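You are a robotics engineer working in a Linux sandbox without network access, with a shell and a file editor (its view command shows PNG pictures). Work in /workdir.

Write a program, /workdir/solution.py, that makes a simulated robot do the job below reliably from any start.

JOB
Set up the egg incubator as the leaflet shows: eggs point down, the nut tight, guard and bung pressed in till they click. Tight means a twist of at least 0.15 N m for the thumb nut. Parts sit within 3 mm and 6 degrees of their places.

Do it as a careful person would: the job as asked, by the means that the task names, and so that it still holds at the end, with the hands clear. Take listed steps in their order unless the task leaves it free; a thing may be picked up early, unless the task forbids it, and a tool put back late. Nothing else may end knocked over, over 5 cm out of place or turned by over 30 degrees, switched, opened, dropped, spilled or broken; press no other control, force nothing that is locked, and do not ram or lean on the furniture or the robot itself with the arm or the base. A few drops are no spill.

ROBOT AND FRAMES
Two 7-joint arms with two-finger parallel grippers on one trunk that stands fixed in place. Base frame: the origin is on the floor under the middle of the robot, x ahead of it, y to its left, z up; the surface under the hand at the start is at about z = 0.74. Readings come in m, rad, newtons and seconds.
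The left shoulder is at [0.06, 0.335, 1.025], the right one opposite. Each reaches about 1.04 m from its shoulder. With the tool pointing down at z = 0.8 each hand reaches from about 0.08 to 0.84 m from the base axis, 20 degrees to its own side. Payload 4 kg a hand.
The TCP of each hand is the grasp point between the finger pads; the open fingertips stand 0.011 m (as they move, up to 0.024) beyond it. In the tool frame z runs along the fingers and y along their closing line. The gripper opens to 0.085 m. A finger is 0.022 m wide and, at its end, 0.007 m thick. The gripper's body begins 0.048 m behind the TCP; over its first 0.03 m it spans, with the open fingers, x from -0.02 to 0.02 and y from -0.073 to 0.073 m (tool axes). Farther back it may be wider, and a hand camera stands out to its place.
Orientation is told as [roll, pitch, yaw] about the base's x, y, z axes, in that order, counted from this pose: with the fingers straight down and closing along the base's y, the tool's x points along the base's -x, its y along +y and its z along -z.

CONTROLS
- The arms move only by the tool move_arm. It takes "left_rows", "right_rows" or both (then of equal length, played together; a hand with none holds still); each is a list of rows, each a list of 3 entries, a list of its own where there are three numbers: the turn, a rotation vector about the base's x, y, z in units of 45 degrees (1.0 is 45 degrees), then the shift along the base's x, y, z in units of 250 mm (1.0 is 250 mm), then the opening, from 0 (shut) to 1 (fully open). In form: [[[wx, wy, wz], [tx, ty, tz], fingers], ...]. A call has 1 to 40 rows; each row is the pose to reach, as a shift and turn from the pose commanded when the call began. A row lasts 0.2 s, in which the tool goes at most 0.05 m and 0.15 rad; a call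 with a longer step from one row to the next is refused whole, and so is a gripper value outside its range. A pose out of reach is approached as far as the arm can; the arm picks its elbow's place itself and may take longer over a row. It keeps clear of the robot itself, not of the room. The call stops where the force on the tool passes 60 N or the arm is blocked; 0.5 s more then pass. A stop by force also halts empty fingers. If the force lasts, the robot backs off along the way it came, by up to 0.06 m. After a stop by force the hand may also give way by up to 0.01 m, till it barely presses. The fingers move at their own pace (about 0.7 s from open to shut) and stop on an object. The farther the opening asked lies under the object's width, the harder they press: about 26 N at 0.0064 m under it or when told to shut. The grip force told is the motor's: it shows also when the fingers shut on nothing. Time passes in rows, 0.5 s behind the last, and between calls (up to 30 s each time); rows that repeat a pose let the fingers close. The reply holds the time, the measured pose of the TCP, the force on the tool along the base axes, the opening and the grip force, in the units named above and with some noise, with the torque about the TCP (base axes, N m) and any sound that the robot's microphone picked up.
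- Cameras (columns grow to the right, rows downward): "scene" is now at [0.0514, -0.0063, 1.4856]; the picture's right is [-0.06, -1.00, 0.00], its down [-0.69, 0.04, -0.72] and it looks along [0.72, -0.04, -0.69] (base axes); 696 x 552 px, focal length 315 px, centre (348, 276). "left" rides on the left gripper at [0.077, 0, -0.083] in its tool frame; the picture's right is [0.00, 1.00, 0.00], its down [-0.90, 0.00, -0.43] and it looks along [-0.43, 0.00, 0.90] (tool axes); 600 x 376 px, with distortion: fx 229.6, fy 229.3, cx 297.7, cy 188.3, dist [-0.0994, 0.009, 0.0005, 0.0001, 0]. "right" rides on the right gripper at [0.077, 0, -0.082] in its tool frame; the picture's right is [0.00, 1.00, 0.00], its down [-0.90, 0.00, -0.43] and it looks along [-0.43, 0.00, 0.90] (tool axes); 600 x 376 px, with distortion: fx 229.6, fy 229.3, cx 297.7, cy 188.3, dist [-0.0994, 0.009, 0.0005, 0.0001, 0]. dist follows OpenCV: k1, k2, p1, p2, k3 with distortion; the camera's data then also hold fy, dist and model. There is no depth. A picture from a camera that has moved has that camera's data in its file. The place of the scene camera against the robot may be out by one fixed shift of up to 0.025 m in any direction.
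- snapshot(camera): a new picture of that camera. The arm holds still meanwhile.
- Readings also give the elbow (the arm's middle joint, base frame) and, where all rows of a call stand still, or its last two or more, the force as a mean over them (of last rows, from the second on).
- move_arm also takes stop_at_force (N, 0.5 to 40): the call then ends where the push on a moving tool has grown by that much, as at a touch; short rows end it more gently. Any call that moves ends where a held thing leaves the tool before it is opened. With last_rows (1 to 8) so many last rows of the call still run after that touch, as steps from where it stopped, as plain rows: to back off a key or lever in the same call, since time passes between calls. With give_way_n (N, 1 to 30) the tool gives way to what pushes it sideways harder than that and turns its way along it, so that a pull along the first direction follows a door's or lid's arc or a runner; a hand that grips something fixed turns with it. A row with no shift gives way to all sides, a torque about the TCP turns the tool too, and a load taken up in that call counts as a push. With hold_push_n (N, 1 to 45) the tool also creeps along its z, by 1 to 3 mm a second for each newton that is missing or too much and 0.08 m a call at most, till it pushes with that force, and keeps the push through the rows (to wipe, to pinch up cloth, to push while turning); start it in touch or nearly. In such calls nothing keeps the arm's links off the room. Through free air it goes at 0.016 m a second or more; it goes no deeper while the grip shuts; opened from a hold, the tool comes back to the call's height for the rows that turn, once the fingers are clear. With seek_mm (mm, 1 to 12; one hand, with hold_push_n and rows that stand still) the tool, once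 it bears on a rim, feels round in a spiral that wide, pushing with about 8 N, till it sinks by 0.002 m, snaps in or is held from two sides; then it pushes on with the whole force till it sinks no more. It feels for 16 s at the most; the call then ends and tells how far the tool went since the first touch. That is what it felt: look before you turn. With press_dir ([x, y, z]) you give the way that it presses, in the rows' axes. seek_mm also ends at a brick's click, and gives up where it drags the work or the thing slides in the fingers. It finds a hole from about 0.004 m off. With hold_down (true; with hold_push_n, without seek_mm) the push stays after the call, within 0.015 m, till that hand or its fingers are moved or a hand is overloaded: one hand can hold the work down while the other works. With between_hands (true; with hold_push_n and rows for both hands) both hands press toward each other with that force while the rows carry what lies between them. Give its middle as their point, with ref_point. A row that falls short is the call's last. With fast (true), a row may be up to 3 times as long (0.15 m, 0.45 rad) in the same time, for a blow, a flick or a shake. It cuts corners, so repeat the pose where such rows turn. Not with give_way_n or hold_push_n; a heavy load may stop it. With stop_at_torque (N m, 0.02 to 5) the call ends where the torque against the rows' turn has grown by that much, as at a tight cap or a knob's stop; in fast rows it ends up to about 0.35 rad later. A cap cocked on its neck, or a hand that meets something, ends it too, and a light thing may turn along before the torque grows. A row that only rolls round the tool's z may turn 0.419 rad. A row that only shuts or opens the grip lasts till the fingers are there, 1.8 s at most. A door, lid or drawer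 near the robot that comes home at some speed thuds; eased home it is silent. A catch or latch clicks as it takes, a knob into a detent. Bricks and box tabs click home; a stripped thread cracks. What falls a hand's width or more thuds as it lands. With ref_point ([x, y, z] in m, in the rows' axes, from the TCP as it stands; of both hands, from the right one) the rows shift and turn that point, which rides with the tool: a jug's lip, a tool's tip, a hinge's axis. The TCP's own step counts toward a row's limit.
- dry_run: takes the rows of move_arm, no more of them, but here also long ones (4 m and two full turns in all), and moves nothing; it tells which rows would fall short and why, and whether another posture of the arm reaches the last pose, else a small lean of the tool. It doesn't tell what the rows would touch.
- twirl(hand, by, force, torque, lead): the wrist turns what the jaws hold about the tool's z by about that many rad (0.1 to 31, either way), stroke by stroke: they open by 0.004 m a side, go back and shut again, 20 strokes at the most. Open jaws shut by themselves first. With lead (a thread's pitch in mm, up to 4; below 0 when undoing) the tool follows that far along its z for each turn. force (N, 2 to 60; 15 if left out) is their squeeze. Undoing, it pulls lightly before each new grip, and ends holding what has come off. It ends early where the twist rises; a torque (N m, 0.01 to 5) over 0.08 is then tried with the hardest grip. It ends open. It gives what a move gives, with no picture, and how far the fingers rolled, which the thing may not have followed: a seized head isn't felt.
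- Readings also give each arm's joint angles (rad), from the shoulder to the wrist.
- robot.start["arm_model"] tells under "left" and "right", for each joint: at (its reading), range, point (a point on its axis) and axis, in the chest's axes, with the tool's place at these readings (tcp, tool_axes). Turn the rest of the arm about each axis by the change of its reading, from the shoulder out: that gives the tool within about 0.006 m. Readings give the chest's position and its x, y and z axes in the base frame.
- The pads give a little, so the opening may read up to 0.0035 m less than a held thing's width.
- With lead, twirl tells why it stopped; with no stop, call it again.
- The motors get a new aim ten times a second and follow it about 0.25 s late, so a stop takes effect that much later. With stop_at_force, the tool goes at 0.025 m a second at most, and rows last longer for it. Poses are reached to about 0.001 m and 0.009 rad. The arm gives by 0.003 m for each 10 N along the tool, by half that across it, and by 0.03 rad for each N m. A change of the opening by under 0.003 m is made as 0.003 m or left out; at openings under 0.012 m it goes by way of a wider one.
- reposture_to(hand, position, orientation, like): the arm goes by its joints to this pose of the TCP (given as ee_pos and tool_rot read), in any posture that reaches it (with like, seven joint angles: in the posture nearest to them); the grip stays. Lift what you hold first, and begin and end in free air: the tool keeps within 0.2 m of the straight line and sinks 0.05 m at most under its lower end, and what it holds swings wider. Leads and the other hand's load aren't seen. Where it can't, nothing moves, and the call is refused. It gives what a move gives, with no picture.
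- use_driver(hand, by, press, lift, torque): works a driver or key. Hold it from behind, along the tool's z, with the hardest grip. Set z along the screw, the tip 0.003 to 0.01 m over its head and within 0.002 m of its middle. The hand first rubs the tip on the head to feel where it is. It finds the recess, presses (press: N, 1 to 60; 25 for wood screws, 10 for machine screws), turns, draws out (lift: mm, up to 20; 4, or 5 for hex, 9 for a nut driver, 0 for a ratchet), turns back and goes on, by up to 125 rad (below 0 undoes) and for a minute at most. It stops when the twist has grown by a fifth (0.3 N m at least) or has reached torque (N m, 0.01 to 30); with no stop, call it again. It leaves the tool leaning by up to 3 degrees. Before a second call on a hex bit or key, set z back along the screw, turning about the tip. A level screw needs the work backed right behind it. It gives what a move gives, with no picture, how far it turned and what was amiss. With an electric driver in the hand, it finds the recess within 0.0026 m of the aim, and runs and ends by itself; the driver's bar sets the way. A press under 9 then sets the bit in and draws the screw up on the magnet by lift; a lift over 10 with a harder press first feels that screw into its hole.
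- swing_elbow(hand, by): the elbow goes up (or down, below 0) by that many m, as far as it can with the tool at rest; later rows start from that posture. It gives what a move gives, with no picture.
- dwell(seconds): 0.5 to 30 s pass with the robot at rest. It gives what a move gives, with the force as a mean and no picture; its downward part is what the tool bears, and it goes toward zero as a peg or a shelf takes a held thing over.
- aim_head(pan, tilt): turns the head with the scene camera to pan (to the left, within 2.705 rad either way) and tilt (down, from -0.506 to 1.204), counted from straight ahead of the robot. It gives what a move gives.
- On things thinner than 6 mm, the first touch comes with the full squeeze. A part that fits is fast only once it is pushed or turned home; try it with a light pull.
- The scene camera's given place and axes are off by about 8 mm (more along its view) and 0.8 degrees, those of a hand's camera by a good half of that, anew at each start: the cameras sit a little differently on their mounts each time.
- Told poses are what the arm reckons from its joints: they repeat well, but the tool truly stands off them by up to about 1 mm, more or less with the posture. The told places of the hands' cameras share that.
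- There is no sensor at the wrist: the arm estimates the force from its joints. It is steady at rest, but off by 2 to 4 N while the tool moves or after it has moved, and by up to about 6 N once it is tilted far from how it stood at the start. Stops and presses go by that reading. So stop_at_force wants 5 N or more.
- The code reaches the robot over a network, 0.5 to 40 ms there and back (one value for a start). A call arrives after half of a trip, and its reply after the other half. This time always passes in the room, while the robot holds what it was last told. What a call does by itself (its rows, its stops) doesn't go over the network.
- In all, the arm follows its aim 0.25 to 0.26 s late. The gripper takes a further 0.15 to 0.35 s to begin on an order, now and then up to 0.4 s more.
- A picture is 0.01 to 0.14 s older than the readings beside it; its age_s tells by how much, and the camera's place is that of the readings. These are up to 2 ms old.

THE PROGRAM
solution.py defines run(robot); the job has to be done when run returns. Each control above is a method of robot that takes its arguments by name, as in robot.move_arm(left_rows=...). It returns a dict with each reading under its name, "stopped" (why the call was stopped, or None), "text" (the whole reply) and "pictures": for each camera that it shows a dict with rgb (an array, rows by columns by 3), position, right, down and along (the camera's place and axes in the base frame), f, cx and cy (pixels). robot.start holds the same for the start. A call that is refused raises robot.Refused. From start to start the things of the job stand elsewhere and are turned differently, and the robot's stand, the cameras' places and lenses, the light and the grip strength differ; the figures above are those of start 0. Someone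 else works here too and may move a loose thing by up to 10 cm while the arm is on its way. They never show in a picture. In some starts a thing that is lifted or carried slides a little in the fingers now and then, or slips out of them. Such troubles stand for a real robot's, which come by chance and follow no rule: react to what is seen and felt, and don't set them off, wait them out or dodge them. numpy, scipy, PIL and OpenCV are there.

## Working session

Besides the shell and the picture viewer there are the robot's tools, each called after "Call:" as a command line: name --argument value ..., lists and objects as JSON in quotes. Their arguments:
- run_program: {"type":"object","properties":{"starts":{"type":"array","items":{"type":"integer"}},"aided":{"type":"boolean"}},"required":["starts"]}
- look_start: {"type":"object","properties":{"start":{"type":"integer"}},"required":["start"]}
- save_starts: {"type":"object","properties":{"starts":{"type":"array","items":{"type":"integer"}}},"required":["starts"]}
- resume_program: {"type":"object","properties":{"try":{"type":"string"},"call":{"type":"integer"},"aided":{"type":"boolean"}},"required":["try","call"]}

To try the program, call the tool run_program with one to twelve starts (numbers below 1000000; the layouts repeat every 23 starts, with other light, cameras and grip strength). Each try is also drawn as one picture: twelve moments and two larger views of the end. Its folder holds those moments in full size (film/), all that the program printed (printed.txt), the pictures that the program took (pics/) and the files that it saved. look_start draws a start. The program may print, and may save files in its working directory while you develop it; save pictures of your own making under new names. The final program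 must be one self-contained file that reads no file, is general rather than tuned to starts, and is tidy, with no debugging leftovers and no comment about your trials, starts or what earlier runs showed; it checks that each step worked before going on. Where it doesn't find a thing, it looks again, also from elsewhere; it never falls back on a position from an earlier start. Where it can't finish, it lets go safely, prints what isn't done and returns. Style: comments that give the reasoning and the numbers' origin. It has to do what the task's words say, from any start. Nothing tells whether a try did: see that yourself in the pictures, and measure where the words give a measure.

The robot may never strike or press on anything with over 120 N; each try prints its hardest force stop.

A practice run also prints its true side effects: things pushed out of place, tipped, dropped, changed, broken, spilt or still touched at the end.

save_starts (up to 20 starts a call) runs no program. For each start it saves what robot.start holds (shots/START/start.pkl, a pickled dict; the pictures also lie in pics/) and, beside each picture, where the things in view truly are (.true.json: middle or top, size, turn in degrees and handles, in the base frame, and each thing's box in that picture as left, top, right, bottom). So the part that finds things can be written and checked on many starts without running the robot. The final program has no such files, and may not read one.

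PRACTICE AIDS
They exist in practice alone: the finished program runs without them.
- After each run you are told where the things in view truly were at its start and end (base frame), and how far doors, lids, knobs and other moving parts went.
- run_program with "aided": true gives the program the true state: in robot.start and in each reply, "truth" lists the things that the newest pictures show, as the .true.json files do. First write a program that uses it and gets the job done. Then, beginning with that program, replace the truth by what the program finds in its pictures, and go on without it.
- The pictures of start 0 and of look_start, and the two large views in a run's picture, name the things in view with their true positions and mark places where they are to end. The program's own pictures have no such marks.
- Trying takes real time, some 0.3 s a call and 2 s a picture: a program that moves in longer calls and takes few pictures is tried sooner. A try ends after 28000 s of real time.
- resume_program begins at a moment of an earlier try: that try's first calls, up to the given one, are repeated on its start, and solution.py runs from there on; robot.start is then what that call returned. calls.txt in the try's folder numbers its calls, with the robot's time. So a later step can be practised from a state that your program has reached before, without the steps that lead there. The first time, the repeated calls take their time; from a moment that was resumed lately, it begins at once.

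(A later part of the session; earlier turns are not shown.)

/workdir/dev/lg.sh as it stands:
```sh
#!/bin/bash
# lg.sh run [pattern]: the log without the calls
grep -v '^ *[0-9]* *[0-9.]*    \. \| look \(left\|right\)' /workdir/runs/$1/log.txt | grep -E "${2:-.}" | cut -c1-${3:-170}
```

```bash
cd /workdir && dev/lg.sh 013_start2 '.' 210 | head -220
```

```text
   0    0.0 STEP 0 finding the parts cpu 0 real 0
  17   22.6 calib right base:0.92(499.3,-158.6,740.0) t0.0 err(0.3,-0.6,0.0) T0 dy-0.1 (-2.6,0.6,2.5,-1.4,7.9,-7.4)
  32   45.8 calib left base:0.91(498.3,-158.2,740.0) t0.0 err(-0.7,-0.2,0.0) T0 dy0.0 (-1.0,-0.3,3.1,-4.6,2.8,2.2)
  32   45.8    thing base:0.91(498.3,-158.2,740.0) t0.0 err(-0.7,-0.2,0.0) T0 dy0.0
  32   45.8    thing leaflet:0.00(852.0,-106.0,740.0) t24.0 err(-97.0,-9.0,-133.0) T0
  32   45.8    thing plate:0.70(522.4,-350.9,740.0) t0.0 err(-0.6,-0.9,0.0) T0 dy-0.3
  32   45.8    thing cover:0.78(787.2,239.7,740.0) t0.0 err(0.2,-1.3,0.0) T0 dy0.2
  32   45.8    thing stand:0.66(712.4,-379.2,740.0) t0.0 err(-0.6,-1.2,0.0) T0 dy179.9
  32   45.8    thing pot:0.70(508.7,67.4,740.0) t0.0 err(-0.3,-0.6,0.0) T0
  32   45.8    thing guard:0.85(693.0,-1.8,740.0) t0.0 err(0.0,-1.8,0.5) T0
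  32   45.8    thing nut:0.70(548.1,136.3,740.0) t0.0 err(-0.9,-1.7,0.0) T0
  32   45.8    thing bung:0.89(727.4,60.7,740.0) t0.0 err(-0.6,-1.3,0.0) T0
  32   45.8    thing egg:0.91(562.3,-538.9,740.0) t0.0 err(-0.7,-0.9,-0.3) T0
  32   45.8    thing egg:0.86(746.2,-496.6,740.0) t0.0 err(-0.8,-0.6,-0.3) T0
  32   45.8    thing egg:0.85(680.5,-379.5,752.0) t0.0 err(-0.5,-1.5,-0.3) T0
  32   45.8    thing egg:0.81(719.5,-261.2,740.0) t0.0 err(-0.5,-1.2,-0.3) T0
  32   45.8    thing egg:0.80(761.1,-149.9,740.0) t0.0 err(0.1,-0.9,-0.3) T0
  32   45.8    thing egg:0.78(727.9,-576.2,740.0) t0.0 err(-1.1,-1.2,-0.3) T0
  32   45.8    thing block:0.92(639.2,-526.0,740.0) t0.0 err(-0.8,-1.0,0.0) T0
  32   45.8    thing thermometer:0.76(820.8,-390.8,755.0) t90.0 err(0.3,-1.1,0.0) T90
  32   45.8 STEP 1 the pot cpu 12 real 52
  32   45.8 PLAN pot (508.7,67.4,740.0) right cost 1.4 pitch 0 w 46 room 12 Seat (597.1,-142.5,762.0) t0 0.3s
  36   67.4 refit [36] pot:0.88(510.0,67.6,740.0) t0.0 err(1.0,-0.4,0.0) T0 moved (1.2,0.1,0.0)
  40   72.1 refit [40] pot:0.81(509.5,67.9,740.0) t0.0 err(0.5,-0.1,0.0) T0 moved (-0.5,0.3,0.0)
  40   72.1 refit [36, 40] pot:0.85(509.9,67.3,740.7) t0.0 err(0.9,-0.7,0.7) T0 moved (-0.0,-0.3,0.7)
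  44   79.1 load pot:0.00(596.6,-142.5,831.7) t0.3 err(0.7,-1.5,0.7) T0 px 0.55 slip (0.2,0.4,0.3) (0.0,0.1,0.0) illus (-0.4,0.1,0.3) (-0.0,-0.4,-0.0) 
  44   79.1 refit [44] base:0.79(499.4,-158.4,739.7) t0.0 err(0.4,-0.4,-0.3) T0 dy0.0 moved (1.1,-0.3,-0.3)
  46   80.6 load pot:0.00(598.3,-142.8,783.7) t0.4 err(0.2,-0.8,0.7) T0 px 0.49 slip (0.1,0.3,0.2) (0.0,0.1,0.0) illus (-0.4,0.1,0.3) (-0.0,-0.4,-0.0) 
  46   80.6 refit [44, 46] base:0.81(499.4,-158.5,739.8) t0.0 err(0.4,-0.5,-0.2) T0 dy0.0 moved (-0.0,-0.0,0.2)
  50   85.8 lower pot True before (0.2,0.1,10.7) (-0.4,-0.2,0.2) after (0.2,0.0,0.7) F (-1.2,0.6,4.6) 
  54   89.1 refit [52, 54] base:0.65(500.2,-158.3,740.0) t0.0 err(1.2,-0.3,-0.0) T0 dy0.0 moved (0.9,0.1,0.1)
  54   89.1 inspect pot:0.75(597.8,-142.5,762.5) t0.4 err(0.9,-0.4,0.5) T0 off seat (-1.1,0.2,0.5) dyaw 0.0
  54   89.1 STEP 2 the guard cpu 14 real 77
  54   89.1 PLAN guard (693.0,-1.8,740.0) right cost 1.3 pitch 7 w 16 room 12 Seat (597.8,-142.5,792.5) t0 0.1s
  56   91.5 refit [56] guard:0.91(692.9,-0.9,740.0) t0.0 err(-0.1,-0.9,0.5) T0 moved (-0.2,0.9,0.0)
  60   96.2 refit [60] guard:0.83(692.7,-1.5,740.0) t0.0 err(-0.3,-1.5,0.5) T0 moved (-0.2,-0.6,0.0)
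  60   96.2 refit [56, 60] guard:0.87(693.0,-1.0,740.9) t0.0 err(0.0,-1.0,1.4) T0 moved (0.2,-0.1,0.9)
  64  103.6 load guard:0.00(597.9,-142.6,862.6) t0.2 err(-0.1,-0.6,1.1) T0 px 0.66 slip (0.7,-0.4,0.9) (0.1,0.6,0.0) illus (0.0,0.1,-0.2) (0.0,0.4,-0.0) 
  64  103.6 refit [64] pot:0.81(598.3,-143.0,762.6) t0.0 err(1.3,-1.0,0.6) T0 moved (0.5,-0.5,0.0)
  66  105.1 load guard:0.00(598.2,-142.7,812.5) t0.2 err(0.2,-0.7,1.0) T0 px 0.54 slip (0.6,-0.4,0.8) (0.1,0.4,0.0) illus (0.0,0.1,-0.2) (0.0,0.4,-0.0) 
  66  105.1 refit [64, 66] pot:0.59(598.3,-143.0,762.5) t0.0 err(1.3,-1.0,0.5) T0 moved (0.0,-0.0,-0.0)
  70  110.1 lower guard True before (-0.2,0.7,9.5) (-0.1,0.2,-0.0) after (0.5,0.1,1.3) F (-1.7,0.3,3.5) 
  74  113.5 inspect guard:0.73(599.2,-143.1,794.6) t0.7 err(1.1,-1.0,1.1) T0 off seat (0.8,0.0,2.0) dyaw 0.0
  76  117.2 refit [76] guard:0.89(598.8,-142.6,794.6) t0.0 err(0.8,-0.6,1.1) T0 moved (-0.3,0.5,0.0)
  81  127.6 STEP 3 the egg plate cpu 15 real 105
  81  127.6 PLAN plate (522.4,-350.9,740.0) right cost 0.0 pitch 0 w 16 room 12 Seat (470.6,-163.0,782.0) t0 0.3s
  83  131.7 refit [83] plate:0.86(523.2,-351.2,740.0) t0.0 err(0.2,-1.2,0.0) T0 dy-0.3 moved (0.9,-0.4,0.0)
  87  136.4 refit [87] plate:0.75(523.4,-350.9,740.0) t0.0 err(0.4,-0.9,0.0) T0 dy-0.4 moved (0.2,0.3,0.0)
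  87  136.4 refit [83, 87] plate:0.81(523.4,-351.1,740.2) t0.0 err(0.4,-1.1,0.2) T0 dy-0.3 moved (0.1,0.1,0.2)
  91  142.7 load plate:0.00(470.5,-163.2,852.7) t0.3 err(0.5,-1.2,0.7) T0 dy-0.7 px 0.59 slip (0.3,0.0,-0.1) (0.2,-0.3,-0.1) illus (0.0,-0.1,-0.1) (-0.2,0.1,-0.0) 
  91  142.7 refit [91] base:0.91(499.6,-158.6,740.2) t0.0 err(0.6,-0.6,0.2) T0 dy0.0 moved (-0.6,-0.2,0.2)
  93  144.0 load plate:0.00(469.9,-162.3,817.5) t0.3 err(-0.1,-0.4,0.5) T0 dy-0.2 px 0.54 slip (0.3,0.0,-0.0) (0.1,-0.2,-0.1) illus (0.0,-0.1,-0.1) (-0.2,0.1,-0.0) 
  93  144.0 refit [91, 93] base:0.84(499.5,-158.3,739.8) t0.0 err(0.5,-0.3,-0.2) T0 dy0.0 moved (-0.2,0.3,-0.3)
  97  150.8 lower plate True before (0.1,-0.2,25.2) (0.3,-0.2,0.3) after (-0.3,-0.1,0.3) F (-1.1,-0.8,1.0) stop
 101  154.1 refit [99, 101] base:0.87(499.3,-158.4,740.1) t0.0 err(0.3,-0.4,0.1) T0 dy0.0 moved (-0.2,-0.0,0.3)
 101  154.1 inspect plate:0.80(469.9,-162.9,782.2) t0.3 err(1.0,-1.0,0.2) T0 dy-0.0 off seat (0.3,0.1,0.1) dyaw -0.1
 101  154.1 STEP 4 the thumb nut cpu 16 real 129
 101  154.1 PLAN nut (548.1,136.3,740.0) right cost 0.7 pitch -7 w 26 room 12 Seat (439.1,-167.9,788.1) t0 0.2s
 103  157.2 refit [103] nut:0.92(549.9,136.9,740.0) t0.0 err(0.9,-1.1,0.0) T0 moved (1.8,0.5,0.0)
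 107  161.9 refit [107] nut:0.87(549.5,137.2,740.0) t0.0 err(0.5,-0.8,0.0) T0 moved (-0.4,0.3,0.0)
 107  161.9 refit [103, 107] nut:0.89(549.9,136.7,740.4) t0.0 err(0.9,-1.3,0.4) T0 moved (-0.0,-0.2,0.4)
 112  171.2 load nut:0.00(439.4,-167.6,858.0) t0.2 err(0.4,-0.6,0.0) T0 px 0.21 slip (-0.1,0.1,-0.1) (0.0,0.1,-0.0) illus (-0.1,0.0,0.1) (-0.0,0.7,0.0) 
 112  171.2 refit [112] base:0.85(499.5,-158.3,740.3) t0.0 err(0.5,-0.3,0.3) T0 dy0.0 moved (0.2,0.0,0.2)
 114  172.6 load nut:0.00(439.0,-168.0,818.3) t0.2 err(1.0,-1.0,0.3) T0 px 0.19 slip (-0.1,0.1,-0.1) (0.0,-0.0,-0.0) illus (-0.1,0.0,0.1) (-0.0,0.7,0.0) 
 114  172.6 refit [112, 114] base:0.83(499.3,-158.5,740.3) t0.0 err(0.3,-0.5,0.3) T0 dy0.0 moved (-0.2,-0.1,-0.0)
 118  177.9 lower nut True before (0.0,0.5,18.4) (-0.2,-0.0,0.3) after (0.3,0.1,6.2) F (-1.2,0.7,3.1) 
 122  180.9 refit [120, 122] base:0.80(499.0,-158.8,740.3) t0.0 err(0.0,-0.8,0.3) T0 dy0.0 moved (-0.3,-0.4,0.0)
 122  180.9 inspect nut:0.83(439.3,-167.7,794.7) t0.5 err(0.2,-0.8,0.7) T0 off seat (0.4,0.6,6.4) dyaw -0.0
 124  182.3 refit [124] nut:0.89(439.1,-167.5,794.7) t0.0 err(0.1,-0.5,0.7) T0 moved (-0.2,0.1,0.0)
 133  380.7 refit [133] base:0.83(499.2,-158.6,739.7) t0.0 err(0.2,-0.6,-0.3) T0 dy0.0 moved (0.2,0.3,-0.6)
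 133  380.7 inspect nut:0.85(439.2,-167.9,787.6) t0.1 err(0.2,0.1,-0.4) T0 off seat (0.2,0.2,-0.1) dyaw 0.0
 133  380.7 STEP 5 egg 1 cpu 18 real 405
 133  380.7 PLAN egg (562.3,-538.9,740.0) right cost 2.3 pitch 0 w 43 room 12 Seat (464.9,-131.3,770.7) t0 0.5s
 135  384.3 refit [135] egg:0.92(562.4,-538.8,740.0) t0.0 err(-0.6,-0.8,-0.3) T0 moved (0.1,0.1,0.0)
 139  389.0 refit [139] egg:0.93(562.4,-538.7,740.0) t0.0 err(-0.6,-0.7,-0.3) T0 moved (-0.0,0.0,0.0)
 139  389.0 refit [135, 139] egg:0.95(562.5,-538.8,740.1) t0.0 err(-0.5,-0.8,-0.2) T0 moved (0.1,0.0,0.1)
 143  397.1 load egg:0.00(465.2,-131.7,840.5) t0.5 err(0.1,-0.5,0.2) T0 px 0.25 slip (-0.2,0.0,-0.1) (0.0,-0.3,-0.0) illus (-0.0,-0.0,0.0) (-0.0,0.2,0.0) 
 143  397.1 refit [143] plate:0.78(469.1,-162.7,782.4) t0.0 err(0.1,-0.7,0.4) T0 dy-0.1 moved (-0.8,0.2,0.3)
 145  398.6 load egg:0.00(463.7,-131.4,794.8) t0.2 err(0.8,-1.4,0.5) T1 px 0.24 slip (-0.2,0.0,-0.0) (0.0,-0.2,-0.0) illus (-0.0,-0.0,0.0) (-0.0,0.2,0.0) 
 145  398.6 refit [143, 145] plate:0.78(469.1,-162.6,782.5) t0.0 err(0.1,-0.6,0.5) T0 dy-0.1 moved (-0.1,0.1,0.1)
 149  405.1 lower egg True before (-0.4,0.4,13.0) (-0.5,-0.2,-0.1) after (0.5,-0.3,-0.0) F (-0.4,-0.8,1.4) 
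 153  408.0 refit [151, 153] plate:0.78(469.2,-162.5,782.4) t0.0 err(0.2,-0.5,0.4) T0 dy-0.0 moved (0.1,0.1,-0.1)
 153  408.0 inspect egg:0.94(464.1,-132.1,770.6) t0.8 err(0.4,-0.8,0.3) T1 off seat (0.2,-0.9,-0.3) dyaw -0.1
 153  408.0 STEP 6 egg 2 cpu 19 real 430
 153  408.0 PLAN egg (719.5,-261.2,740.0) right cost 2.6 pitch 0 w 43 room 12 Seat (474.2,-194.1,770.9) t0 0.4s
 156  415.0 refit [156] egg:0.90(720.1,-261.3,740.0) t0.0 err(0.1,-1.3,-0.3) T0 moved (0.7,-0.2,0.0)
 160  419.7 refit [160] egg:0.90(720.0,-261.0,740.0) t0.0 err(0.0,-1.0,-0.3) T0 moved (-0.1,0.3,0.0)
 160  419.7 refit [156, 160] egg:0.92(720.0,-261.3,740.2) t0.0 err(0.0,-1.3,-0.1) T0 moved (-0.1,0.0,0.2)
 164  425.6 load egg:0.00(473.7,-194.8,839.5) t0.0 err(-0.3,-0.8,0.2) T0 px 0.29 slip (0.2,0.0,0.0) (-0.0,0.1,-0.0) illus (-0.2,0.0,0.1) (0.0,-0.0,0.0) 
 164  425.6 refit [164] plate:0.85(469.7,-163.4,782.2) t0.0 err(0.7,-1.4,0.2) T0 dy0.0 moved (0.6,-0.9,-0.2)
 166  427.0 load egg:0.00(475.3,-194.8,795.0) t0.0 err(0.3,-0.8,0.7) T0 px 0.30 slip (0.2,0.0,-0.1) (-0.0,0.1,-0.0) illus (-0.2,0.0,0.1) (0.0,-0.0,0.0) 
 166  427.0 refit [164, 166] plate:0.85(469.7,-163.4,782.2) t0.0 err(0.7,-1.4,0.2) T0 dy-0.0 moved (-0.1,0.0,-0.1)
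 170  433.6 lower egg True before (0.0,0.2,12.9) (0.0,-0.1,-0.2) after (-0.3,0.1,-0.1) F (0.1,1.5,0.2) 
 174  436.5 refit [172, 174] plate:0.81(469.8,-163.5,782.5) t0.0 err(0.8,-1.5,0.5) T0 dy-0.1 moved (0.2,-0.2,0.3)
 174  436.5 inspect egg:0.87(475.0,-194.7,770.8) t0.6 err(0.7,-0.8,0.5) T0 off seat (-0.1,0.4,-0.2) dyaw 0.1
 174  436.5 STEP 7 egg 3 cpu 21 real 457
 174  436.5 PLAN egg (727.9,-576.2,740.0) right cost 4.9 pitch 7 w 43 room 12 Seat (526.1,-122.3,771.0) t0 1.0s
 176  441.5 refit [176] egg:0.91(728.2,-576.1,740.0) t0.0 err(-0.8,-1.1,-0.3) T0 moved (0.2,0.1,0.0)
 180  447.0 refit [180] egg:0.91(728.0,-576.3,740.0) t0.0 err(-1.0,-1.3,-0.3) T0 moved (-0.2,-0.3,0.0)
 180  447.0 refit [176, 180] egg:0.93(728.2,-576.3,740.3) t0.0 err(-0.8,-1.3,0.0) T0 moved (0.0,-0.2,0.3)
 184  453.9 load egg:0.00(525.7,-121.9,840.2) t0.1 err(0.7,-1.0,0.9) T0 px 0.29 slip (-0.0,0.2,0.2) (-0.0,-0.2,0.0) illus (-0.1,0.0,0.1) (-0.0,0.3,-0.0) 
 184  453.9 refit [184] plate:0.82(469.7,-162.8,782.5) t0.0 err(0.7,-0.8,0.5) T0 dy-0.0 moved (-0.2,0.7,-0.0)
 186  455.4 load egg:0.00(526.4,-121.8,795.1) t0.1 err(0.4,-0.9,0.8) T0 px 0.27 slip (0.0,0.2,0.1) (-0.0,-0.1,-0.0) illus (-0.1,0.0,0.1) (-0.0,0.3,-0.0) 
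 186  455.4 refit [184, 186] plate:0.82(469.7,-162.8,782.7) t0.0 err(0.7,-0.8,0.7) T0 dy-0.1 moved (-0.0,0.0,0.2)
 190  462.2 lower egg True before (1.1,-0.5,13.1) (-0.4,-0.1,-0.0) after (-0.6,-0.3,-0.5) F (-0.8,-0.2,0.6) 
 194  465.1 refit [192, 194] plate:0.81(469.8,-162.6,782.8) t0.0 err(0.8,-0.6,0.8) T0 dy-0.2 moved (0.1,0.2,0.2)
 194  465.1 inspect egg:0.92(524.9,-121.9,771.2) t1.3 err(0.5,-0.6,0.9) T0 off seat (-0.6,-0.1,-0.2) dyaw 0.1
 194  465.1 STEP 8 egg 4 cpu 22 real 483
 194  465.1 PLAN egg (680.5,-379.5,752.0) right cost 5.4 pitch 0 w 43 room 12 Seat (413.4,-203.7,771.3) t0 0.7s
 196  470.3 refit [196] egg:0.88(680.8,-379.2,752.0) t0.0 err(-0.2,-1.2,-0.3) T0 moved (0.3,0.3,0.0)
 200  475.0 refit [200] egg:0.88(680.6,-379.1,752.0) t0.0 err(-0.4,-1.1,-0.3) T0 moved (-0.2,0.1,0.0)
 200  475.0 refit [196, 200] egg:0.90(680.6,-379.3,752.2) t0.0 err(-0.4,-1.3,-0.1) T0 moved (-0.2,-0.1,0.2)
 204  483.8 load egg:0.00(413.3,-203.8,840.6) t0.3 err(0.3,-0.7,0.3) T0 px 0.29 slip (-0.0,0.2,-0.0) (0.0,0.3,0.0) illus (0.1,0.0,-0.1) (-0.0,-0.0,-0.0) 
 204  483.8 refit [204] plate:0.75(468.8,-163.2,782.6) t0.0 err(-0.2,-1.2,0.6) T0 dy-0.0 moved (-0.9,-0.6,-0.2)
 206  485.3 load egg:0.00(413.0,-204.5,795.1) t0.3 err(0.0,-0.6,-0.2) T0 px 0.28 slip (0.0,0.2,-0.0) (0.0,-0.2,0.0) illus (0.1,0.0,-0.1) (-0.0,-0.0,-0.0) 
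 206  485.3 refit [204, 206] plate:0.74(468.8,-163.3,782.4) t0.0 err(-0.2,-1.3,0.4) T0 dy-0.1 moved (-0.0,-0.1,-0.3)
 210  491.9 lower egg True before (-1.0,0.7,12.9) (0.0,-0.2,-0.1) after (0.4,-0.5,-0.5) F (1.2,0.8,-1.1) 
 214  494.8 refit [212, 214] plate:0.70(469.0,-163.3,782.3) t0.0 err(0.0,-1.3,0.3) T0 dy-0.1 moved (0.2,0.0,-0.1)
 214  494.8 inspect egg:0.86(412.4,-205.1,770.9) t2.0 err(0.2,-0.5,0.6) T0 off seat (0.5,0.1,0.2) dyaw 0.0
 214  494.8 STEP 9 egg 5 cpu 24 real 510
 214  494.8 PLAN egg (761.1,-149.9,740.0) right cost 5.7 pitch 7 w 43 room 12 Seat (402.8,-141.3,770.8) t0 0.5s
 216  498.2 refit [216] egg:0.91(761.2,-150.3,740.0) t0.0 err(0.2,-1.3,-0.3) T0 moved (0.1,-0.4,0.0)
 220  502.7 refit [220] egg:0.92(760.8,-150.3,740.0) t0.0 err(-0.2,-1.3,-0.3) T0 moved (-0.4,0.0,0.0)
 220  502.7 refit [216, 220] egg:0.93(761.0,-150.2,740.3) t0.0 err(0.0,-1.2,-0.0) T0 moved (-0.2,0.1,0.3)
 224  509.8 load egg:0.00(402.9,-141.0,840.5) t0.1 err(-0.1,-0.0,0.2) T1 px 0.36 slip (0.1,0.2,0.3) (-0.0,-0.2,-0.0) illus (-0.1,-0.0,0.1) (-0.0,0.1,-0.0) 
 224  509.8 refit [224] plate:0.82(469.1,-162.9,782.5) t0.0 err(0.1,-0.9,0.5) T0 dy-0.1 moved (0.1,0.4,0.2)
 226  511.3 load egg:0.00(402.9,-141.2,794.5) t0.1 err(-0.0,-0.2,0.2) T1 px 0.36 slip (0.0,0.2,0.2) (-0.0,-0.4,-0.0) illus (-0.1,-0.0,0.1) (-0.0,0.1,-0.0) 
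 226  511.3 refit [224, 226] plate:0.80(469.0,-162.9,782.3) t0.0 err(-0.0,-0.9,0.3) T0 dy0.0 moved (-0.2,0.0,-0.2)
 230  518.2 lower egg True before (0.6,-0.2,13.9) (0.4,-0.0,0.2) after (0.3,-0.1,-0.3) F (-0.2,1.3,0.2) stop
 234  521.6 refit [232, 234] plate:0.75(468.6,-163.2,782.3) t0.0 err(-0.4,-1.2,0.3) T0 dy0.1 moved (-0.3,-0.2,0.0)
 234  521.6 inspect egg:0.90(402.4,-141.2,771.0) t1.3 err(0.0,-0.1,0.7) T1 off seat (0.7,0.3,0.2) dyaw -0.1
 234  521.6 STEP 10 egg 6 cpu 26 real 536
 234  521.6 PLAN egg (746.2,-496.6,740.0) right cost 7.8 pitch -15 w 43 room 12 Seat (534.9,-185.0,770.8) t0 0.3s
 236  527.1 refit [236] egg:0.90(746.4,-496.7,740.0) t0.0 err(-0.6,-0.7,-0.3) T0 moved (0.2,-0.1,0.0)
 240  531.8 refit [240] egg:0.80(746.4,-496.9,740.0) t0.0 err(-0.6,-0.9,-0.3) T0 moved (0.0,-0.3,0.0)
 240  531.8 refit [236, 240] egg:0.86(746.4,-496.6,740.2) t0.0 err(-0.6,-0.6,-0.1) T0 moved (-0.0,0.1,0.2)
 244  540.0 load egg:0.00(534.4,-185.6,841.0) t0.1 err(0.5,-0.6,-0.3) T0 px 0.23 slip (0.0,0.2,0.0) (0.0,0.1,-0.0) illus (-0.1,0.0,0.0) (-0.0,-0.2,0.0) 
 244  540.0 refit [244] plate:0.72(470.1,-163.3,782.0) t0.0 err(1.1,-1.3,0.0) T0 dy-0.0 moved (1.4,-0.2,-0.3)
 246  541.5 load egg:0.00(536.4,-185.1,795.0) t0.3 err(0.3,-1.1,0.7) T0 px 0.15 slip (-0.0,0.1,-0.0) (0.0,0.2,-0.0) illus (-0.1,0.0,0.0) (-0.0,-0.2,0.0) 
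 246  541.5 refit [244, 246] plate:0.78(470.2,-163.2,782.4) t0.0 err(1.2,-1.2,0.4) T0 dy-0.1 moved (0.2,0.1,0.4)
 250  548.0 lower egg True before (0.4,0.7,12.8) (-0.1,-0.3,0.1) after (-0.3,0.1,0.0) F (0.2,-0.1,0.8) 
 254  550.9 refit [252, 254] plate:0.80(470.5,-163.4,782.7) t0.0 err(1.5,-1.4,0.7) T0 dy-0.1 moved (0.3,-0.2,0.3)
 254  550.9 inspect egg:0.91(535.1,-185.6,770.5) t1.5 err(0.5,-1.0,0.2) T2 off seat (-1.2,0.5,-0.7) dyaw -0.0
 254  550.9 STEP 11 the cover cpu 27 real 562
 254  550.9 PLAN cover (787.2,239.7,740.0) left cost 2.2 pitch 15 w 12 room 12 Seat (499.2,-158.6,781.7) t0 0.0s
 257  561.6 refit [257] cover:0.76(786.8,240.2,740.0) t0.0 err(-0.2,-0.8,0.0) T0 dy0.3 moved (-0.3,0.5,0.0)
 261  566.5 refit [261] cover:0.47(787.2,240.3,740.0) t0.0 err(0.2,-0.7,0.0) T0 dy0.2 moved (0.4,0.1,0.0)
 261  566.5 refit [257, 261] cover:0.61(786.9,240.2,739.9) t0.0 err(-0.1,-0.8,-0.1) T0 dy0.2 moved (0.1,-0.0,-0.1)
 265  574.9 load cover:0.00(498.8,-158.7,852.4) t0.3 err(-1.0,0.4,-0.6) T0 dy0.3 px 0.41 slip (-0.0,-0.0,-0.0) (-0.0,-0.0,0.2) illus (0.4,-0.0,-0.3) (-0.0,0.0,0.0) 
 265  574.9 refit [265] base:0.83(497.8,-157.7,740.5) t0.0 err(-1.2,0.3,0.5) T0 dy0.0 moved (-1.4,0.9,0.8)
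 267  576.4 load cover:0.00(497.2,-157.6,804.9) t0.3 err(-0.6,-0.5,-0.1) T0 dy0.3 px 0.58 slip (-0.1,-0.1,0.0) (-0.0,-0.1,0.2) illus (0.4,-0.0,-0.3) (-0.0,0.0,0.0) 
 267  576.4 refit [265, 267] base:0.50(496.2,-157.6,738.9) t0.0 err(-2.8,0.4,-1.1) T0 dy0.0 moved (-1.6,0.1,-1.6)
 271  583.0 lower cover True before (0.1,-0.9,11.4) (0.2,0.3,0.2) after (0.5,0.3,0.8) F (0.7,2.2,-1.7) stop
 275  586.2 inspect cover:0.64(496.8,-157.3,781.8) t0.2 err(-1.1,-0.1,-0.2) T0 dy0.0 off seat (0.7,0.4,0.9) dyaw -0.0
 275  586.2 STEP 12 the bung cpu 29 real 594
 275  586.2 PLAN bung (727.4,60.7,740.0) left cost 1.6 pitch 15 w 27 room 12 Seat (595.6,-141.6,843.8) t0 0.3s
 277  589.7 refit [277] bung:0.79(727.3,61.7,740.0) t0.0 err(-0.7,-0.3,0.0) T0 moved (-0.1,1.0,0.0)
 281  594.4 refit [281] bung:0.87(727.6,61.4,740.0) t0.0 err(-0.4,-0.6,0.0) T0 moved (0.2,-0.3,0.0)
 281  594.4 refit [277, 281] bung:0.85(727.6,61.4,740.1) t0.0 err(-0.4,-0.6,0.1) T0 moved (0.2,-0.3,0.1)
 285  600.6 load bung:0.00(595.8,-141.8,913.9) t0.3 err(-0.2,-0.8,0.9) T0 px 0.25 slip (-0.1,0.3,-0.4) (-0.0,-0.4,-0.0) illus (0.3,0.0,-0.2) (0.0,0.2,0.0) 
 285  600.6 refit [285] cover:0.66(497.2,-157.6,782.3) t0.0 err(-0.8,-0.6,0.3) T0 dy0.0 moved (0.4,-0.4,0.5)
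 287  602.1 load bung:0.00(595.9,-142.1,867.2) t0.1 err(-0.1,-0.0,0.2) T0 px 0.33 slip (-0.1,0.4,-0.4) (-0.0,-0.5,-0.0) illus (0.3,0.0,-0.2) (0.0,0.2,0.0) 
 287  602.1 refit [285, 287] cover:0.68(497.3,-157.4,782.2) t0.0 err(-0.7,-0.4,0.2) T0 dy0.1 moved (0.1,0.2,-0.1)
 291  606.9 lower bung True before (0.1,0.1,12.1) (0.0,0.0,0.1) after (0.0,0.0,6.1) F (-1.5,1.7,3.0) 
 295  609.8 refit [293, 295] cover:0.68(497.3,-157.3,781.8) t0.0 err(-0.7,-0.3,-0.2) T0 dy0.1 moved (-0.0,0.1,-0.4)
 295  609.8 inspect bung:0.60(594.8,-139.6,848.7) t0.3 err(-1.2,1.3,-3.3) T4 off seat (-1.2,1.7,4.9) dyaw -0.0
 298  618.5 refit [298] bung:0.78(594.7,-142.3,848.7) t0.0 err(-1.3,-1.3,-3.3) T4 moved (-0.1,-2.7,0.0)
 303  629.4 STEP 13 the thermometer cpu 30 real 636
 303  629.4 PLAN thermometer (820.8,-390.8,755.0) right cost 12.8 pitch 112 w 30 room 12 Thing (520.0,-340.3,755.0) t90 1.1s
 305  633.5 refit [305] thermometer:0.68(821.1,-390.0,755.0) t90.0 err(0.5,-0.5,0.0) T90 moved (0.3,0.4,0.0)
 309  638.2 refit [309] thermometer:0.72(820.6,-391.1,755.0) t90.0 err(0.0,-1.1,0.0) T90 moved (-0.5,-0.2,0.0)
 309  638.2 refit [305, 309] thermometer:0.65(820.7,-390.6,755.2) t90.0 err(0.1,-0.9,0.2) T90 moved (-0.4,-0.1,0.2)
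 313  646.2 load thermometer:0.00(519.7,-340.2,824.2) t90.1 err(0.6,-1.7,0.1) T90 px 0.37 slip (0.3,0.0,-0.3) (0.0,0.0,0.0) illus (-0.0,0.0,-0.1) (-0.0,-0.4,-0.0) 
 317  655.5 PLAN thermometer (520.0,-340.3,755.0) right cost 7.5 pitch -45 w 30 room 12 Seat (403.5,-172.4,816.8) t0 0.3s
 320  665.9 refit [320] thermometer:0.60(515.2,-341.0,755.0) t90.0 err(-1.4,-1.5,1.0) T90 moved (-4.1,-0.7,0.0)
 324  670.6 refit [324] thermometer:0.85(516.2,-341.7,755.0) t90.0 err(-0.7,-2.2,1.0) T90 moved (0.4,-0.7,0.0)
 324  670.6 refit [320, 324] thermometer:0.73(516.1,-341.5,754.1) t90.0 err(-0.8,-2.0,0.1) T90 moved (0.4,-0.6,-0.9)
 330  684.5 load thermometer:0.00(403.6,-172.5,886.9) t0.3 err(-0.3,-0.5,1.4) T0 px 2.00 slip (0.2,-0.3,1.3) (-0.0,-4.7,-0.0) illus (0.6,0.0,1.0) (0.0,5.1,0.0) APPLIED thermometer:0.00(402.4,-169.8,888.3) t4.8 
 330  684.5 refit [330] cover:0.63(498.1,-157.4,781.3) t0.0 err(0.1,-0.4,-0.7) T0 dy0.3 moved (0.8,-0.1,-0.5)
 332  685.8 load thermometer:0.00(403.5,-173.2,863.2) t0.1 err(-0.5,0.8,2.7) T5 px 0.21 slip (-0.0,-0.1,0.0) (-0.1,-0.4,0.1) illus (0.6,0.0,1.0) (0.0,5.1,0.0) 
 332  685.8 refit [330, 332] cover:0.62(498.0,-156.7,781.2) t0.0 err(0.0,0.3,-0.8) T0 dy0.3 moved (-0.1,0.6,-0.2)
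 336  695.4 lower thermometer True before (-0.5,-0.2,35.5) (-0.1,-0.1,0.0) after (0.2,0.4,7.7) F (1.4,-1.4,1.0) 
 340  698.7 refit [338, 340] cover:0.64(498.6,-157.4,782.0) t0.0 err(0.6,-0.4,0.0) T0 dy-0.5 moved (0.6,-0.7,0.8)
 340  698.7 inspect thermometer:0.74(405.0,-174.1,817.4) t0.4 err(0.1,-1.0,1.9) T0 off seat (0.5,-2.3,0.4) dyaw 0.8
 340  698.7 PRINT done sim 699 cpu 34 real 699
```

```bash
cd /workdir && dev/lg.sh 013_start1 'STEP|PLAN|PRINT|LOST|load|lower|inspect' 200 | sed -n 14,60p; grep -n 'egg' runs/013_start9/log.txt | grep -E 'inspect|load|PLAN' | cut -c1-200
```

```text
  79  121.9 STEP 3 the egg plate cpu 17 real 98
  79  121.9 PLAN plate (391.5,-296.6,740.0) right cost 1.0 pitch -15 w 16 room 12 Seat (542.5,96.9,782.0) t0 0.3s
  90  144.9 load plate:0.00(542.1,97.0,851.8) t0.4 err(-0.7,1.0,0.8) T0 dy0.2 px 0.72 slip (0.2,-0.2,-0.0) (0.1,-0.2,0.1) illus (-0.0,0.1,0.0) (0.3,-0.1,-0.1) 
  90  144.9 refit [90] LOST base:0.69(512.5,98.2,740.0) t0.0 err(0.5,0.2,0.0) T0 dy0.4 rate 0.00 moved 
  90  144.9 PRINT Setback: the base is not where it was.
  96  157.1 refit [94] LOST nut:0.16(699.2,172.7,740.0) t0.0 err(-0.8,0.7,0.0) T0 rate 0.16 moved 
  96  157.1 refit [94, 96] LOST bung:0.01(470.2,226.5,740.0) t0.0 err(0.2,0.5,0.0) T0 rate 0.01 moved 
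  96  157.1 refit [94, 96] LOST egg:0.38(529.8,-35.1,740.0) t0.0 err(-0.2,0.9,-0.3) T0 rate 0.38 moved 
  96  157.1 refit [96, 94] LOST thermometer:0.33(582.5,-69.2,755.0) t90.0 err(1.2,0.9,0.0) T90 rate 0.33 moved 
  96  157.1 refit [94, 96] LOST base:0.27(512.5,98.2,740.0) t0.0 err(0.5,0.2,0.0) T0 dy0.4 rate 0.27 moved 
  98  164.1 refit [94, 96, 98] LOST base:0.27(512.5,98.2,740.0) t0.0 err(0.5,0.2,0.0) T0 dy0.4 rate 0.27 moved 
 120  207.9 load plate:0.00(542.4,97.2,851.0) t0.3 err(-0.6,0.3,2.0) T3 dy-0.3 px 4.88 slip (-0.2,-0.1,-2.1) (0.1,-3.3,-0.0) illus (-0.0,0.1,0.0) (0.3,-0.1,-0.1) APPLIED plate:0.00(541.6,97.3,848.9) t
 120  207.9 refit [120] LOST base:0.27(512.5,98.2,740.0) t0.0 err(0.5,0.2,0.0) T0 dy0.4 rate 0.00 moved 
 120  207.9 PRINT Setback: the base is not where it was.
 126  219.9 refit [124] LOST nut:0.14(700.2,172.0,740.0) t0.0 err(0.2,-0.0,0.0) T0 rate 0.14 moved 
 156  279.1 load plate:0.00(540.8,97.5,851.5) t0.3 err(-0.2,0.4,5.5) T9 dy-0.3 px 10.21 slip (-1.1,0.4,-5.1) (-0.1,-8.5,-0.0) illus (-0.0,0.1,0.0) (0.3,-0.1,-0.1) APPLIED plate:0.00(538.3,98.4,846.5) 
 158  280.9 load plate:0.00(541.2,96.3,818.5) t0.3 err(-0.8,0.3,-0.5) T0 dy0.5 px 0.12 slip (0.0,0.0,-0.1) (-0.0,-0.0,0.0) illus (-0.0,0.1,0.0) (0.3,-0.1,-0.1) 
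 162  287.6 lower plate True before (0.2,-0.2,23.9) (-0.1,-0.1,-0.1) after (0.4,-0.1,-0.3) F (-0.7,-1.6,5.2) 
 166  290.9 inspect plate:0.75(541.5,97.0,782.1) t0.5 err(-0.5,0.9,0.1) T0 dy0.5 off seat (-0.1,-0.2,0.0) dyaw -0.1
 166  290.9 STEP 4 the thumb nut cpu 42 real 271
 166  290.9 PLAN nut (700.2,172.7,740.0) left cost 0.8 pitch 0 w 26 room 12 Seat (572.6,95.9,788.0) t0 0.3s
 177  311.4 load nut:0.00(572.3,95.0,858.3) t0.1 err(0.3,0.0,0.3) T0 px 0.02 slip (0.0,-0.0,0.0) (0.1,0.1,0.0) illus (-0.1,0.0,0.1) (-0.0,0.1,-0.0) 
 179  312.9 load nut:0.00(573.6,95.9,817.4) t0.1 err(0.6,0.9,0.4) T0 px 0.09 slip (0.0,0.1,-0.1) (0.1,-0.0,0.0) illus (-0.1,0.0,0.1) (-0.0,0.1,-0.0) 
 183  318.1 lower nut True before (0.2,0.1,19.0) (0.1,-0.0,-0.1) after (0.2,-0.2,6.2) F (0.8,-0.8,1.2) stop
 187  321.3 inspect nut:0.93(573.2,95.6,794.0) t0.2 err(0.2,0.6,-0.0) T0 off seat (-0.1,0.1,6.0) dyaw 0.0
 198  521.3 inspect nut:0.85(573.4,95.5,787.6) t0.1 err(0.4,0.5,-0.4) T0 off seat (0.0,-0.0,-0.5) dyaw 0.0
 198  521.3 STEP 5 egg 1 cpu 44 real 512
 198  521.3 PLAN egg (529.6,-35.9,740.0) left cost 2.4 pitch 0 w 43 room 12 Seat (540.1,65.1,770.6) t0 1.1s
 209  539.8 load egg:0.00(540.5,65.0,840.4) t0.2 err(0.3,1.0,1.1) T1 px 0.23 slip (0.1,-0.1,-0.2) (-0.1,-0.1,-0.0) illus (-0.0,-0.0,0.0) (0.0,0.2,0.0) 
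 211  541.3 load egg:0.00(540.5,65.1,795.3) t0.2 err(0.5,0.1,0.0) T0 px 0.34 slip (0.1,0.0,-0.2) (-0.1,-0.6,-0.0) illus (-0.0,-0.0,0.0) (0.0,0.2,0.0) 
 215  548.5 lower egg True before (0.4,0.0,13.0) (0.1,-0.0,-0.1) after (-0.1,0.0,-0.1) F (2.2,1.3,2.4) stop
 219  551.9 inspect egg:0.81(540.7,62.9,771.0) t4.3 err(1.1,0.9,0.6) T0 off seat (-0.1,0.2,0.6) dyaw -0.1
 219  551.9 STEP 6 egg 2 cpu 46 real 541
 219  551.9 PLAN egg (478.5,-110.7,740.0) left cost 2.7 pitch 0 w 43 room 12 Seat (544.1,128.9,770.3) t0 0.6s
 230  572.5 load egg:0.00(544.8,128.5,840.2) t0.2 err(0.7,0.4,-0.1) T0 px 0.12 slip (-0.1,-0.0,0.1) (0.0,-0.1,-0.0) illus (-0.0,-0.0,0.0) (-0.0,0.1,0.0) 
 232  574.0 load egg:0.00(543.3,128.9,793.7) t0.3 err(0.4,0.1,0.4) T1 px 0.18 slip (-0.1,-0.1,0.1) (0.0,0.3,-0.0) illus (-0.0,-0.0,0.0) (-0.0,0.1,0.0) 
 236  580.7 lower egg True before (0.3,0.7,13.5) (-0.3,-0.1,-0.3) after (0.1,-0.1,-0.8) F (1.9,1.7,3.2) 
 240  583.7 inspect egg:0.86(543.8,128.6,770.4) t0.1 err(0.8,0.7,0.1) T0 off seat (0.2,-0.1,-0.4) dyaw -0.0
 240  583.7 STEP 7 egg 3 cpu 48 real 565
 240  583.7 PLAN egg (709.4,-81.1,740.0) right cost 5.3 pitch 7 w 43 room 12 Seat (602.6,62.0,770.9) t0 1.2s
 251  604.5 load egg:0.00(601.9,61.0,840.5) t0.2 err(-0.1,0.1,0.2) T0 px 0.47 slip (-0.2,0.1,0.3) (0.0,0.2,-0.0) illus (-0.0,-0.0,0.0) (-0.0,-0.2,-0.0) 
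 253  606.0 load egg:0.00(602.5,63.0,794.7) t0.4 err(-0.6,-0.1,0.4) T0 px 0.51 slip (-0.2,0.1,0.3) (0.0,-0.2,-0.0) illus (-0.0,-0.0,0.0) (-0.0,-0.2,-0.0) 
 257  612.5 lower egg True before (-0.2,-0.2,12.6) (-0.2,0.2,-0.1) after (0.1,0.1,-0.1) F (-0.2,-2.7,1.2) 
 261  615.4 inspect egg:0.94(602.4,61.5,770.6) t1.6 err(-0.0,0.1,0.3) T1 off seat (-1.0,-0.0,-0.6) dyaw -0.3
 261  615.4 STEP 8 egg 4 cpu 51 real 592
 261  615.4 PLAN egg (708.7,-363.9,740.0) right cost 5.4 pitch 0 w 43 room 12 Seat (479.0,66.9,771.1) t0 0.9s
 271  631.9 load egg:0.00(479.5,66.9,841.1) t0.2 err(-0.5,1.0,0.8) T0 px 0.11 slip (-0.1,0.0,-0.0) (0.1,-0.4,-0.0) illus (-0.1,0.0,0.1) (-0.0,0.1,0.0) 
206: 133  370.5 PLAN egg (812.5,-255.8,755.0) right cost 11.8 pitch -82 w 43 room 12 Thing (520.0,-310.6,755.0) t79 1.8s
222: 145  391.9 load egg:0.00(519.5,-310.6,824.3) t79.0 err(-0.4,0.2,0.6) T76 px 0.60 slip (0.3,-0.0,-0.4) (-0.0,1.2,0.0) illus (-0.0,0.0,0.1) (0.0,-1.5,0.0) 
227: 149  400.8 PLAN egg (520.0,-310.6,755.0) right cost 6.8 pitch 30 w 43 room 12 Seat (652.8,-146.6,770.3) t0 1.1s
243: 161  428.0 load egg:0.00(652.1,-146.0,840.0) t0.3 err(0.2,-1.1,-0.3) T1 px 0.48 slip (-0.1,0.3,0.3) (0.0,-0.3,0.0) illus (-0.2,0.0,0.2) (-0.0,0.3,0.0) 
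247: 163  429.4 load egg:0.00(652.5,-147.6,795.0) t0.1 err(0.5,-0.6,-0.3) T0 px 0.41 slip (-0.1,0.3,0.6) (0.0,-0.0,0.0) illus (-0.2,0.0,0.2) (-0.0,0.3,0.0) 
259: 171  438.6 inspect egg:0.92(651.6,-146.2,770.1) t1.9 err(-0.7,-0.7,-0.3) T2 off seat (-0.1,0.4,-0.6) dyaw 0.1
261: 171  438.6 PLAN egg (663.8,-593.9,740.0) right cost 2.4 pitch 0 w 43 room 12 Seat (640.0,-84.4,770.6) t0 1.1s
276: 182  460.9 load egg:0.00(639.8,-83.6,839.4) t0.2 err(0.9,-0.7,1.1) T5 px 0.56 slip (-0.0,0.0,-0.5) (-0.1,-0.6,0.0) illus (-0.1,0.0,0.1) (0.0,0.5,-0.0) 
280: 184  462.4 load egg:0.00(639.7,-84.6,795.2) t0.2 err(0.8,-0.7,0.9) T5 px 0.55 slip (-0.0,0.1,-0.5) (-0.1,-0.9,0.0) illus (-0.1,0.0,0.1) (0.0,0.5,-0.0) 
292: 192  471.9 inspect egg:0.80(638.4,-84.8,770.4) t3.9 err(0.3,-0.5,0.0) T5 off seat (0.6,-0.1,-0.8) dyaw -0.0
294: 192  471.9 PLAN egg (667.6,-309.7,740.0) right cost 4.9 pitch 7 w 43 room 12 Seat (700.7,-72.3,771.2) t0 0.8s
308: 202  487.6 load egg:0.00(699.9,-72.2,840.2) t0.4 err(-0.3,-0.3,-0.1) T0 px 0.26 slip (0.2,-0.1,0.4) (0.0,-0.4,0.0) illus (-0.2,0.0,0.2) (-0.0,0.6,0.0) 
312: 204  489.0 load egg:0.00(701.7,-72.0,795.3) t0.1 err(0.7,-1.0,0.0) T0 px 0.23 slip (0.1,-0.1,0.2) (0.0,-0.5,0.0) illus (-0.2,0.0,0.2) (-0.0,0.6,0.0) 
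324: 212  498.4 inspect egg:0.89(701.2,-72.5,770.7) t0.5 err(0.0,-1.3,0.4) T0 off seat (-0.7,-0.6,-0.7) dyaw 0.1
326: 212  498.4 PLAN egg (759.9,-587.9,740.0) right cost 5.9 pitch 15 w 43 room 12 Seat (580.1,-95.7,771.5) t0 0.6s
340: 222  514.3 load egg:0.00(580.2,-95.4,841.7) t0.2 err(-0.8,-0.5,0.4) T1 px 0.96 slip (0.5,-0.2,-0.3) (-0.0,-0.7,-0.0) illus (-0.1,0.1,0.1) (0.0,0.9,-0.0) APPLIED egg:0.00(580.3,-95.5,841.4) t0.9 e
344: 224  515.8 load egg:0.00(578.6,-97.3,795.2) t0.3 err(-0.4,-1.2,-0.1) T2 px 0.10 slip (0.1,-0.1,0.3) (-0.0,-0.8,0.0) illus (-0.1,0.1,0.1) (0.0,0.9,-0.0) 
356: 232  525.3 inspect egg:0.85(579.5,-97.6,771.2) t1.7 err(0.5,-0.7,0.9) T2 off seat (0.6,-0.0,0.1) dyaw 0.0
358: 232  525.3 PLAN egg (766.0,-510.1,740.0) right cost 6.7 pitch 15 w 43 room 12 Seat (591.4,-159.4,771.1) t0 0.4s
372: 242  541.3 load egg:0.00(590.8,-158.0,840.5) t0.3 err(-0.3,-0.1,0.2) T1 px 0.17 slip (0.1,-0.1,0.1) (-0.0,-1.0,0.0) illus (-0.1,0.0,0.2) (0.0,0.9,0.0) 
376: 244  542.7 load egg:0.00(591.3,-159.7,795.6) t0.1 err(0.3,-0.8,0.3) T1 px 0.14 slip (0.0,-0.1,0.1) (-0.0,-0.9,-0.0) illus (-0.1,0.0,0.2) (0.0,0.9,0.0) 
388: 252  552.2 inspect egg:0.83(592.1,-160.4,771.0) t2.1 err(0.1,-0.4,0.7) T1 off seat (1.0,0.4,0.1) dyaw -0.1
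390: 252  552.2 PLAN egg (792.0,-376.0,752.0) right cost 8.9 pitch 7 w 43 room 12 Seat (712.7,-135.3,770.9) t0 0.2s
404: 262  565.2 load egg:0.00(712.3,-134.7,841.7) t0.2 err(0.4,-0.7,0.4) T0 px 0.41 slip (-0.0,-0.1,0.4) (0.0,0.7,0.0) illus (-0.2,-0.0,0.0) (-0.0,-0.4,-0.0) 
408: 264  566.6 load egg:0.00(714.0,-135.5,794.7) t0.3 err(-0.0,-0.6,0.4) T0 px 0.50 slip (-0.1,-0.1,0.4) (0.0,0.3,0.0) illus (-0.2,-0.0,0.0) (-0.0,-0.4,-0.0) 
420: 272  575.8 inspect egg:0.92(713.9,-135.4,770.5) t1.1 err(0.5,-1.0,0.2) T0 off seat (-1.0,0.1,-0.6) dyaw -0.3
```

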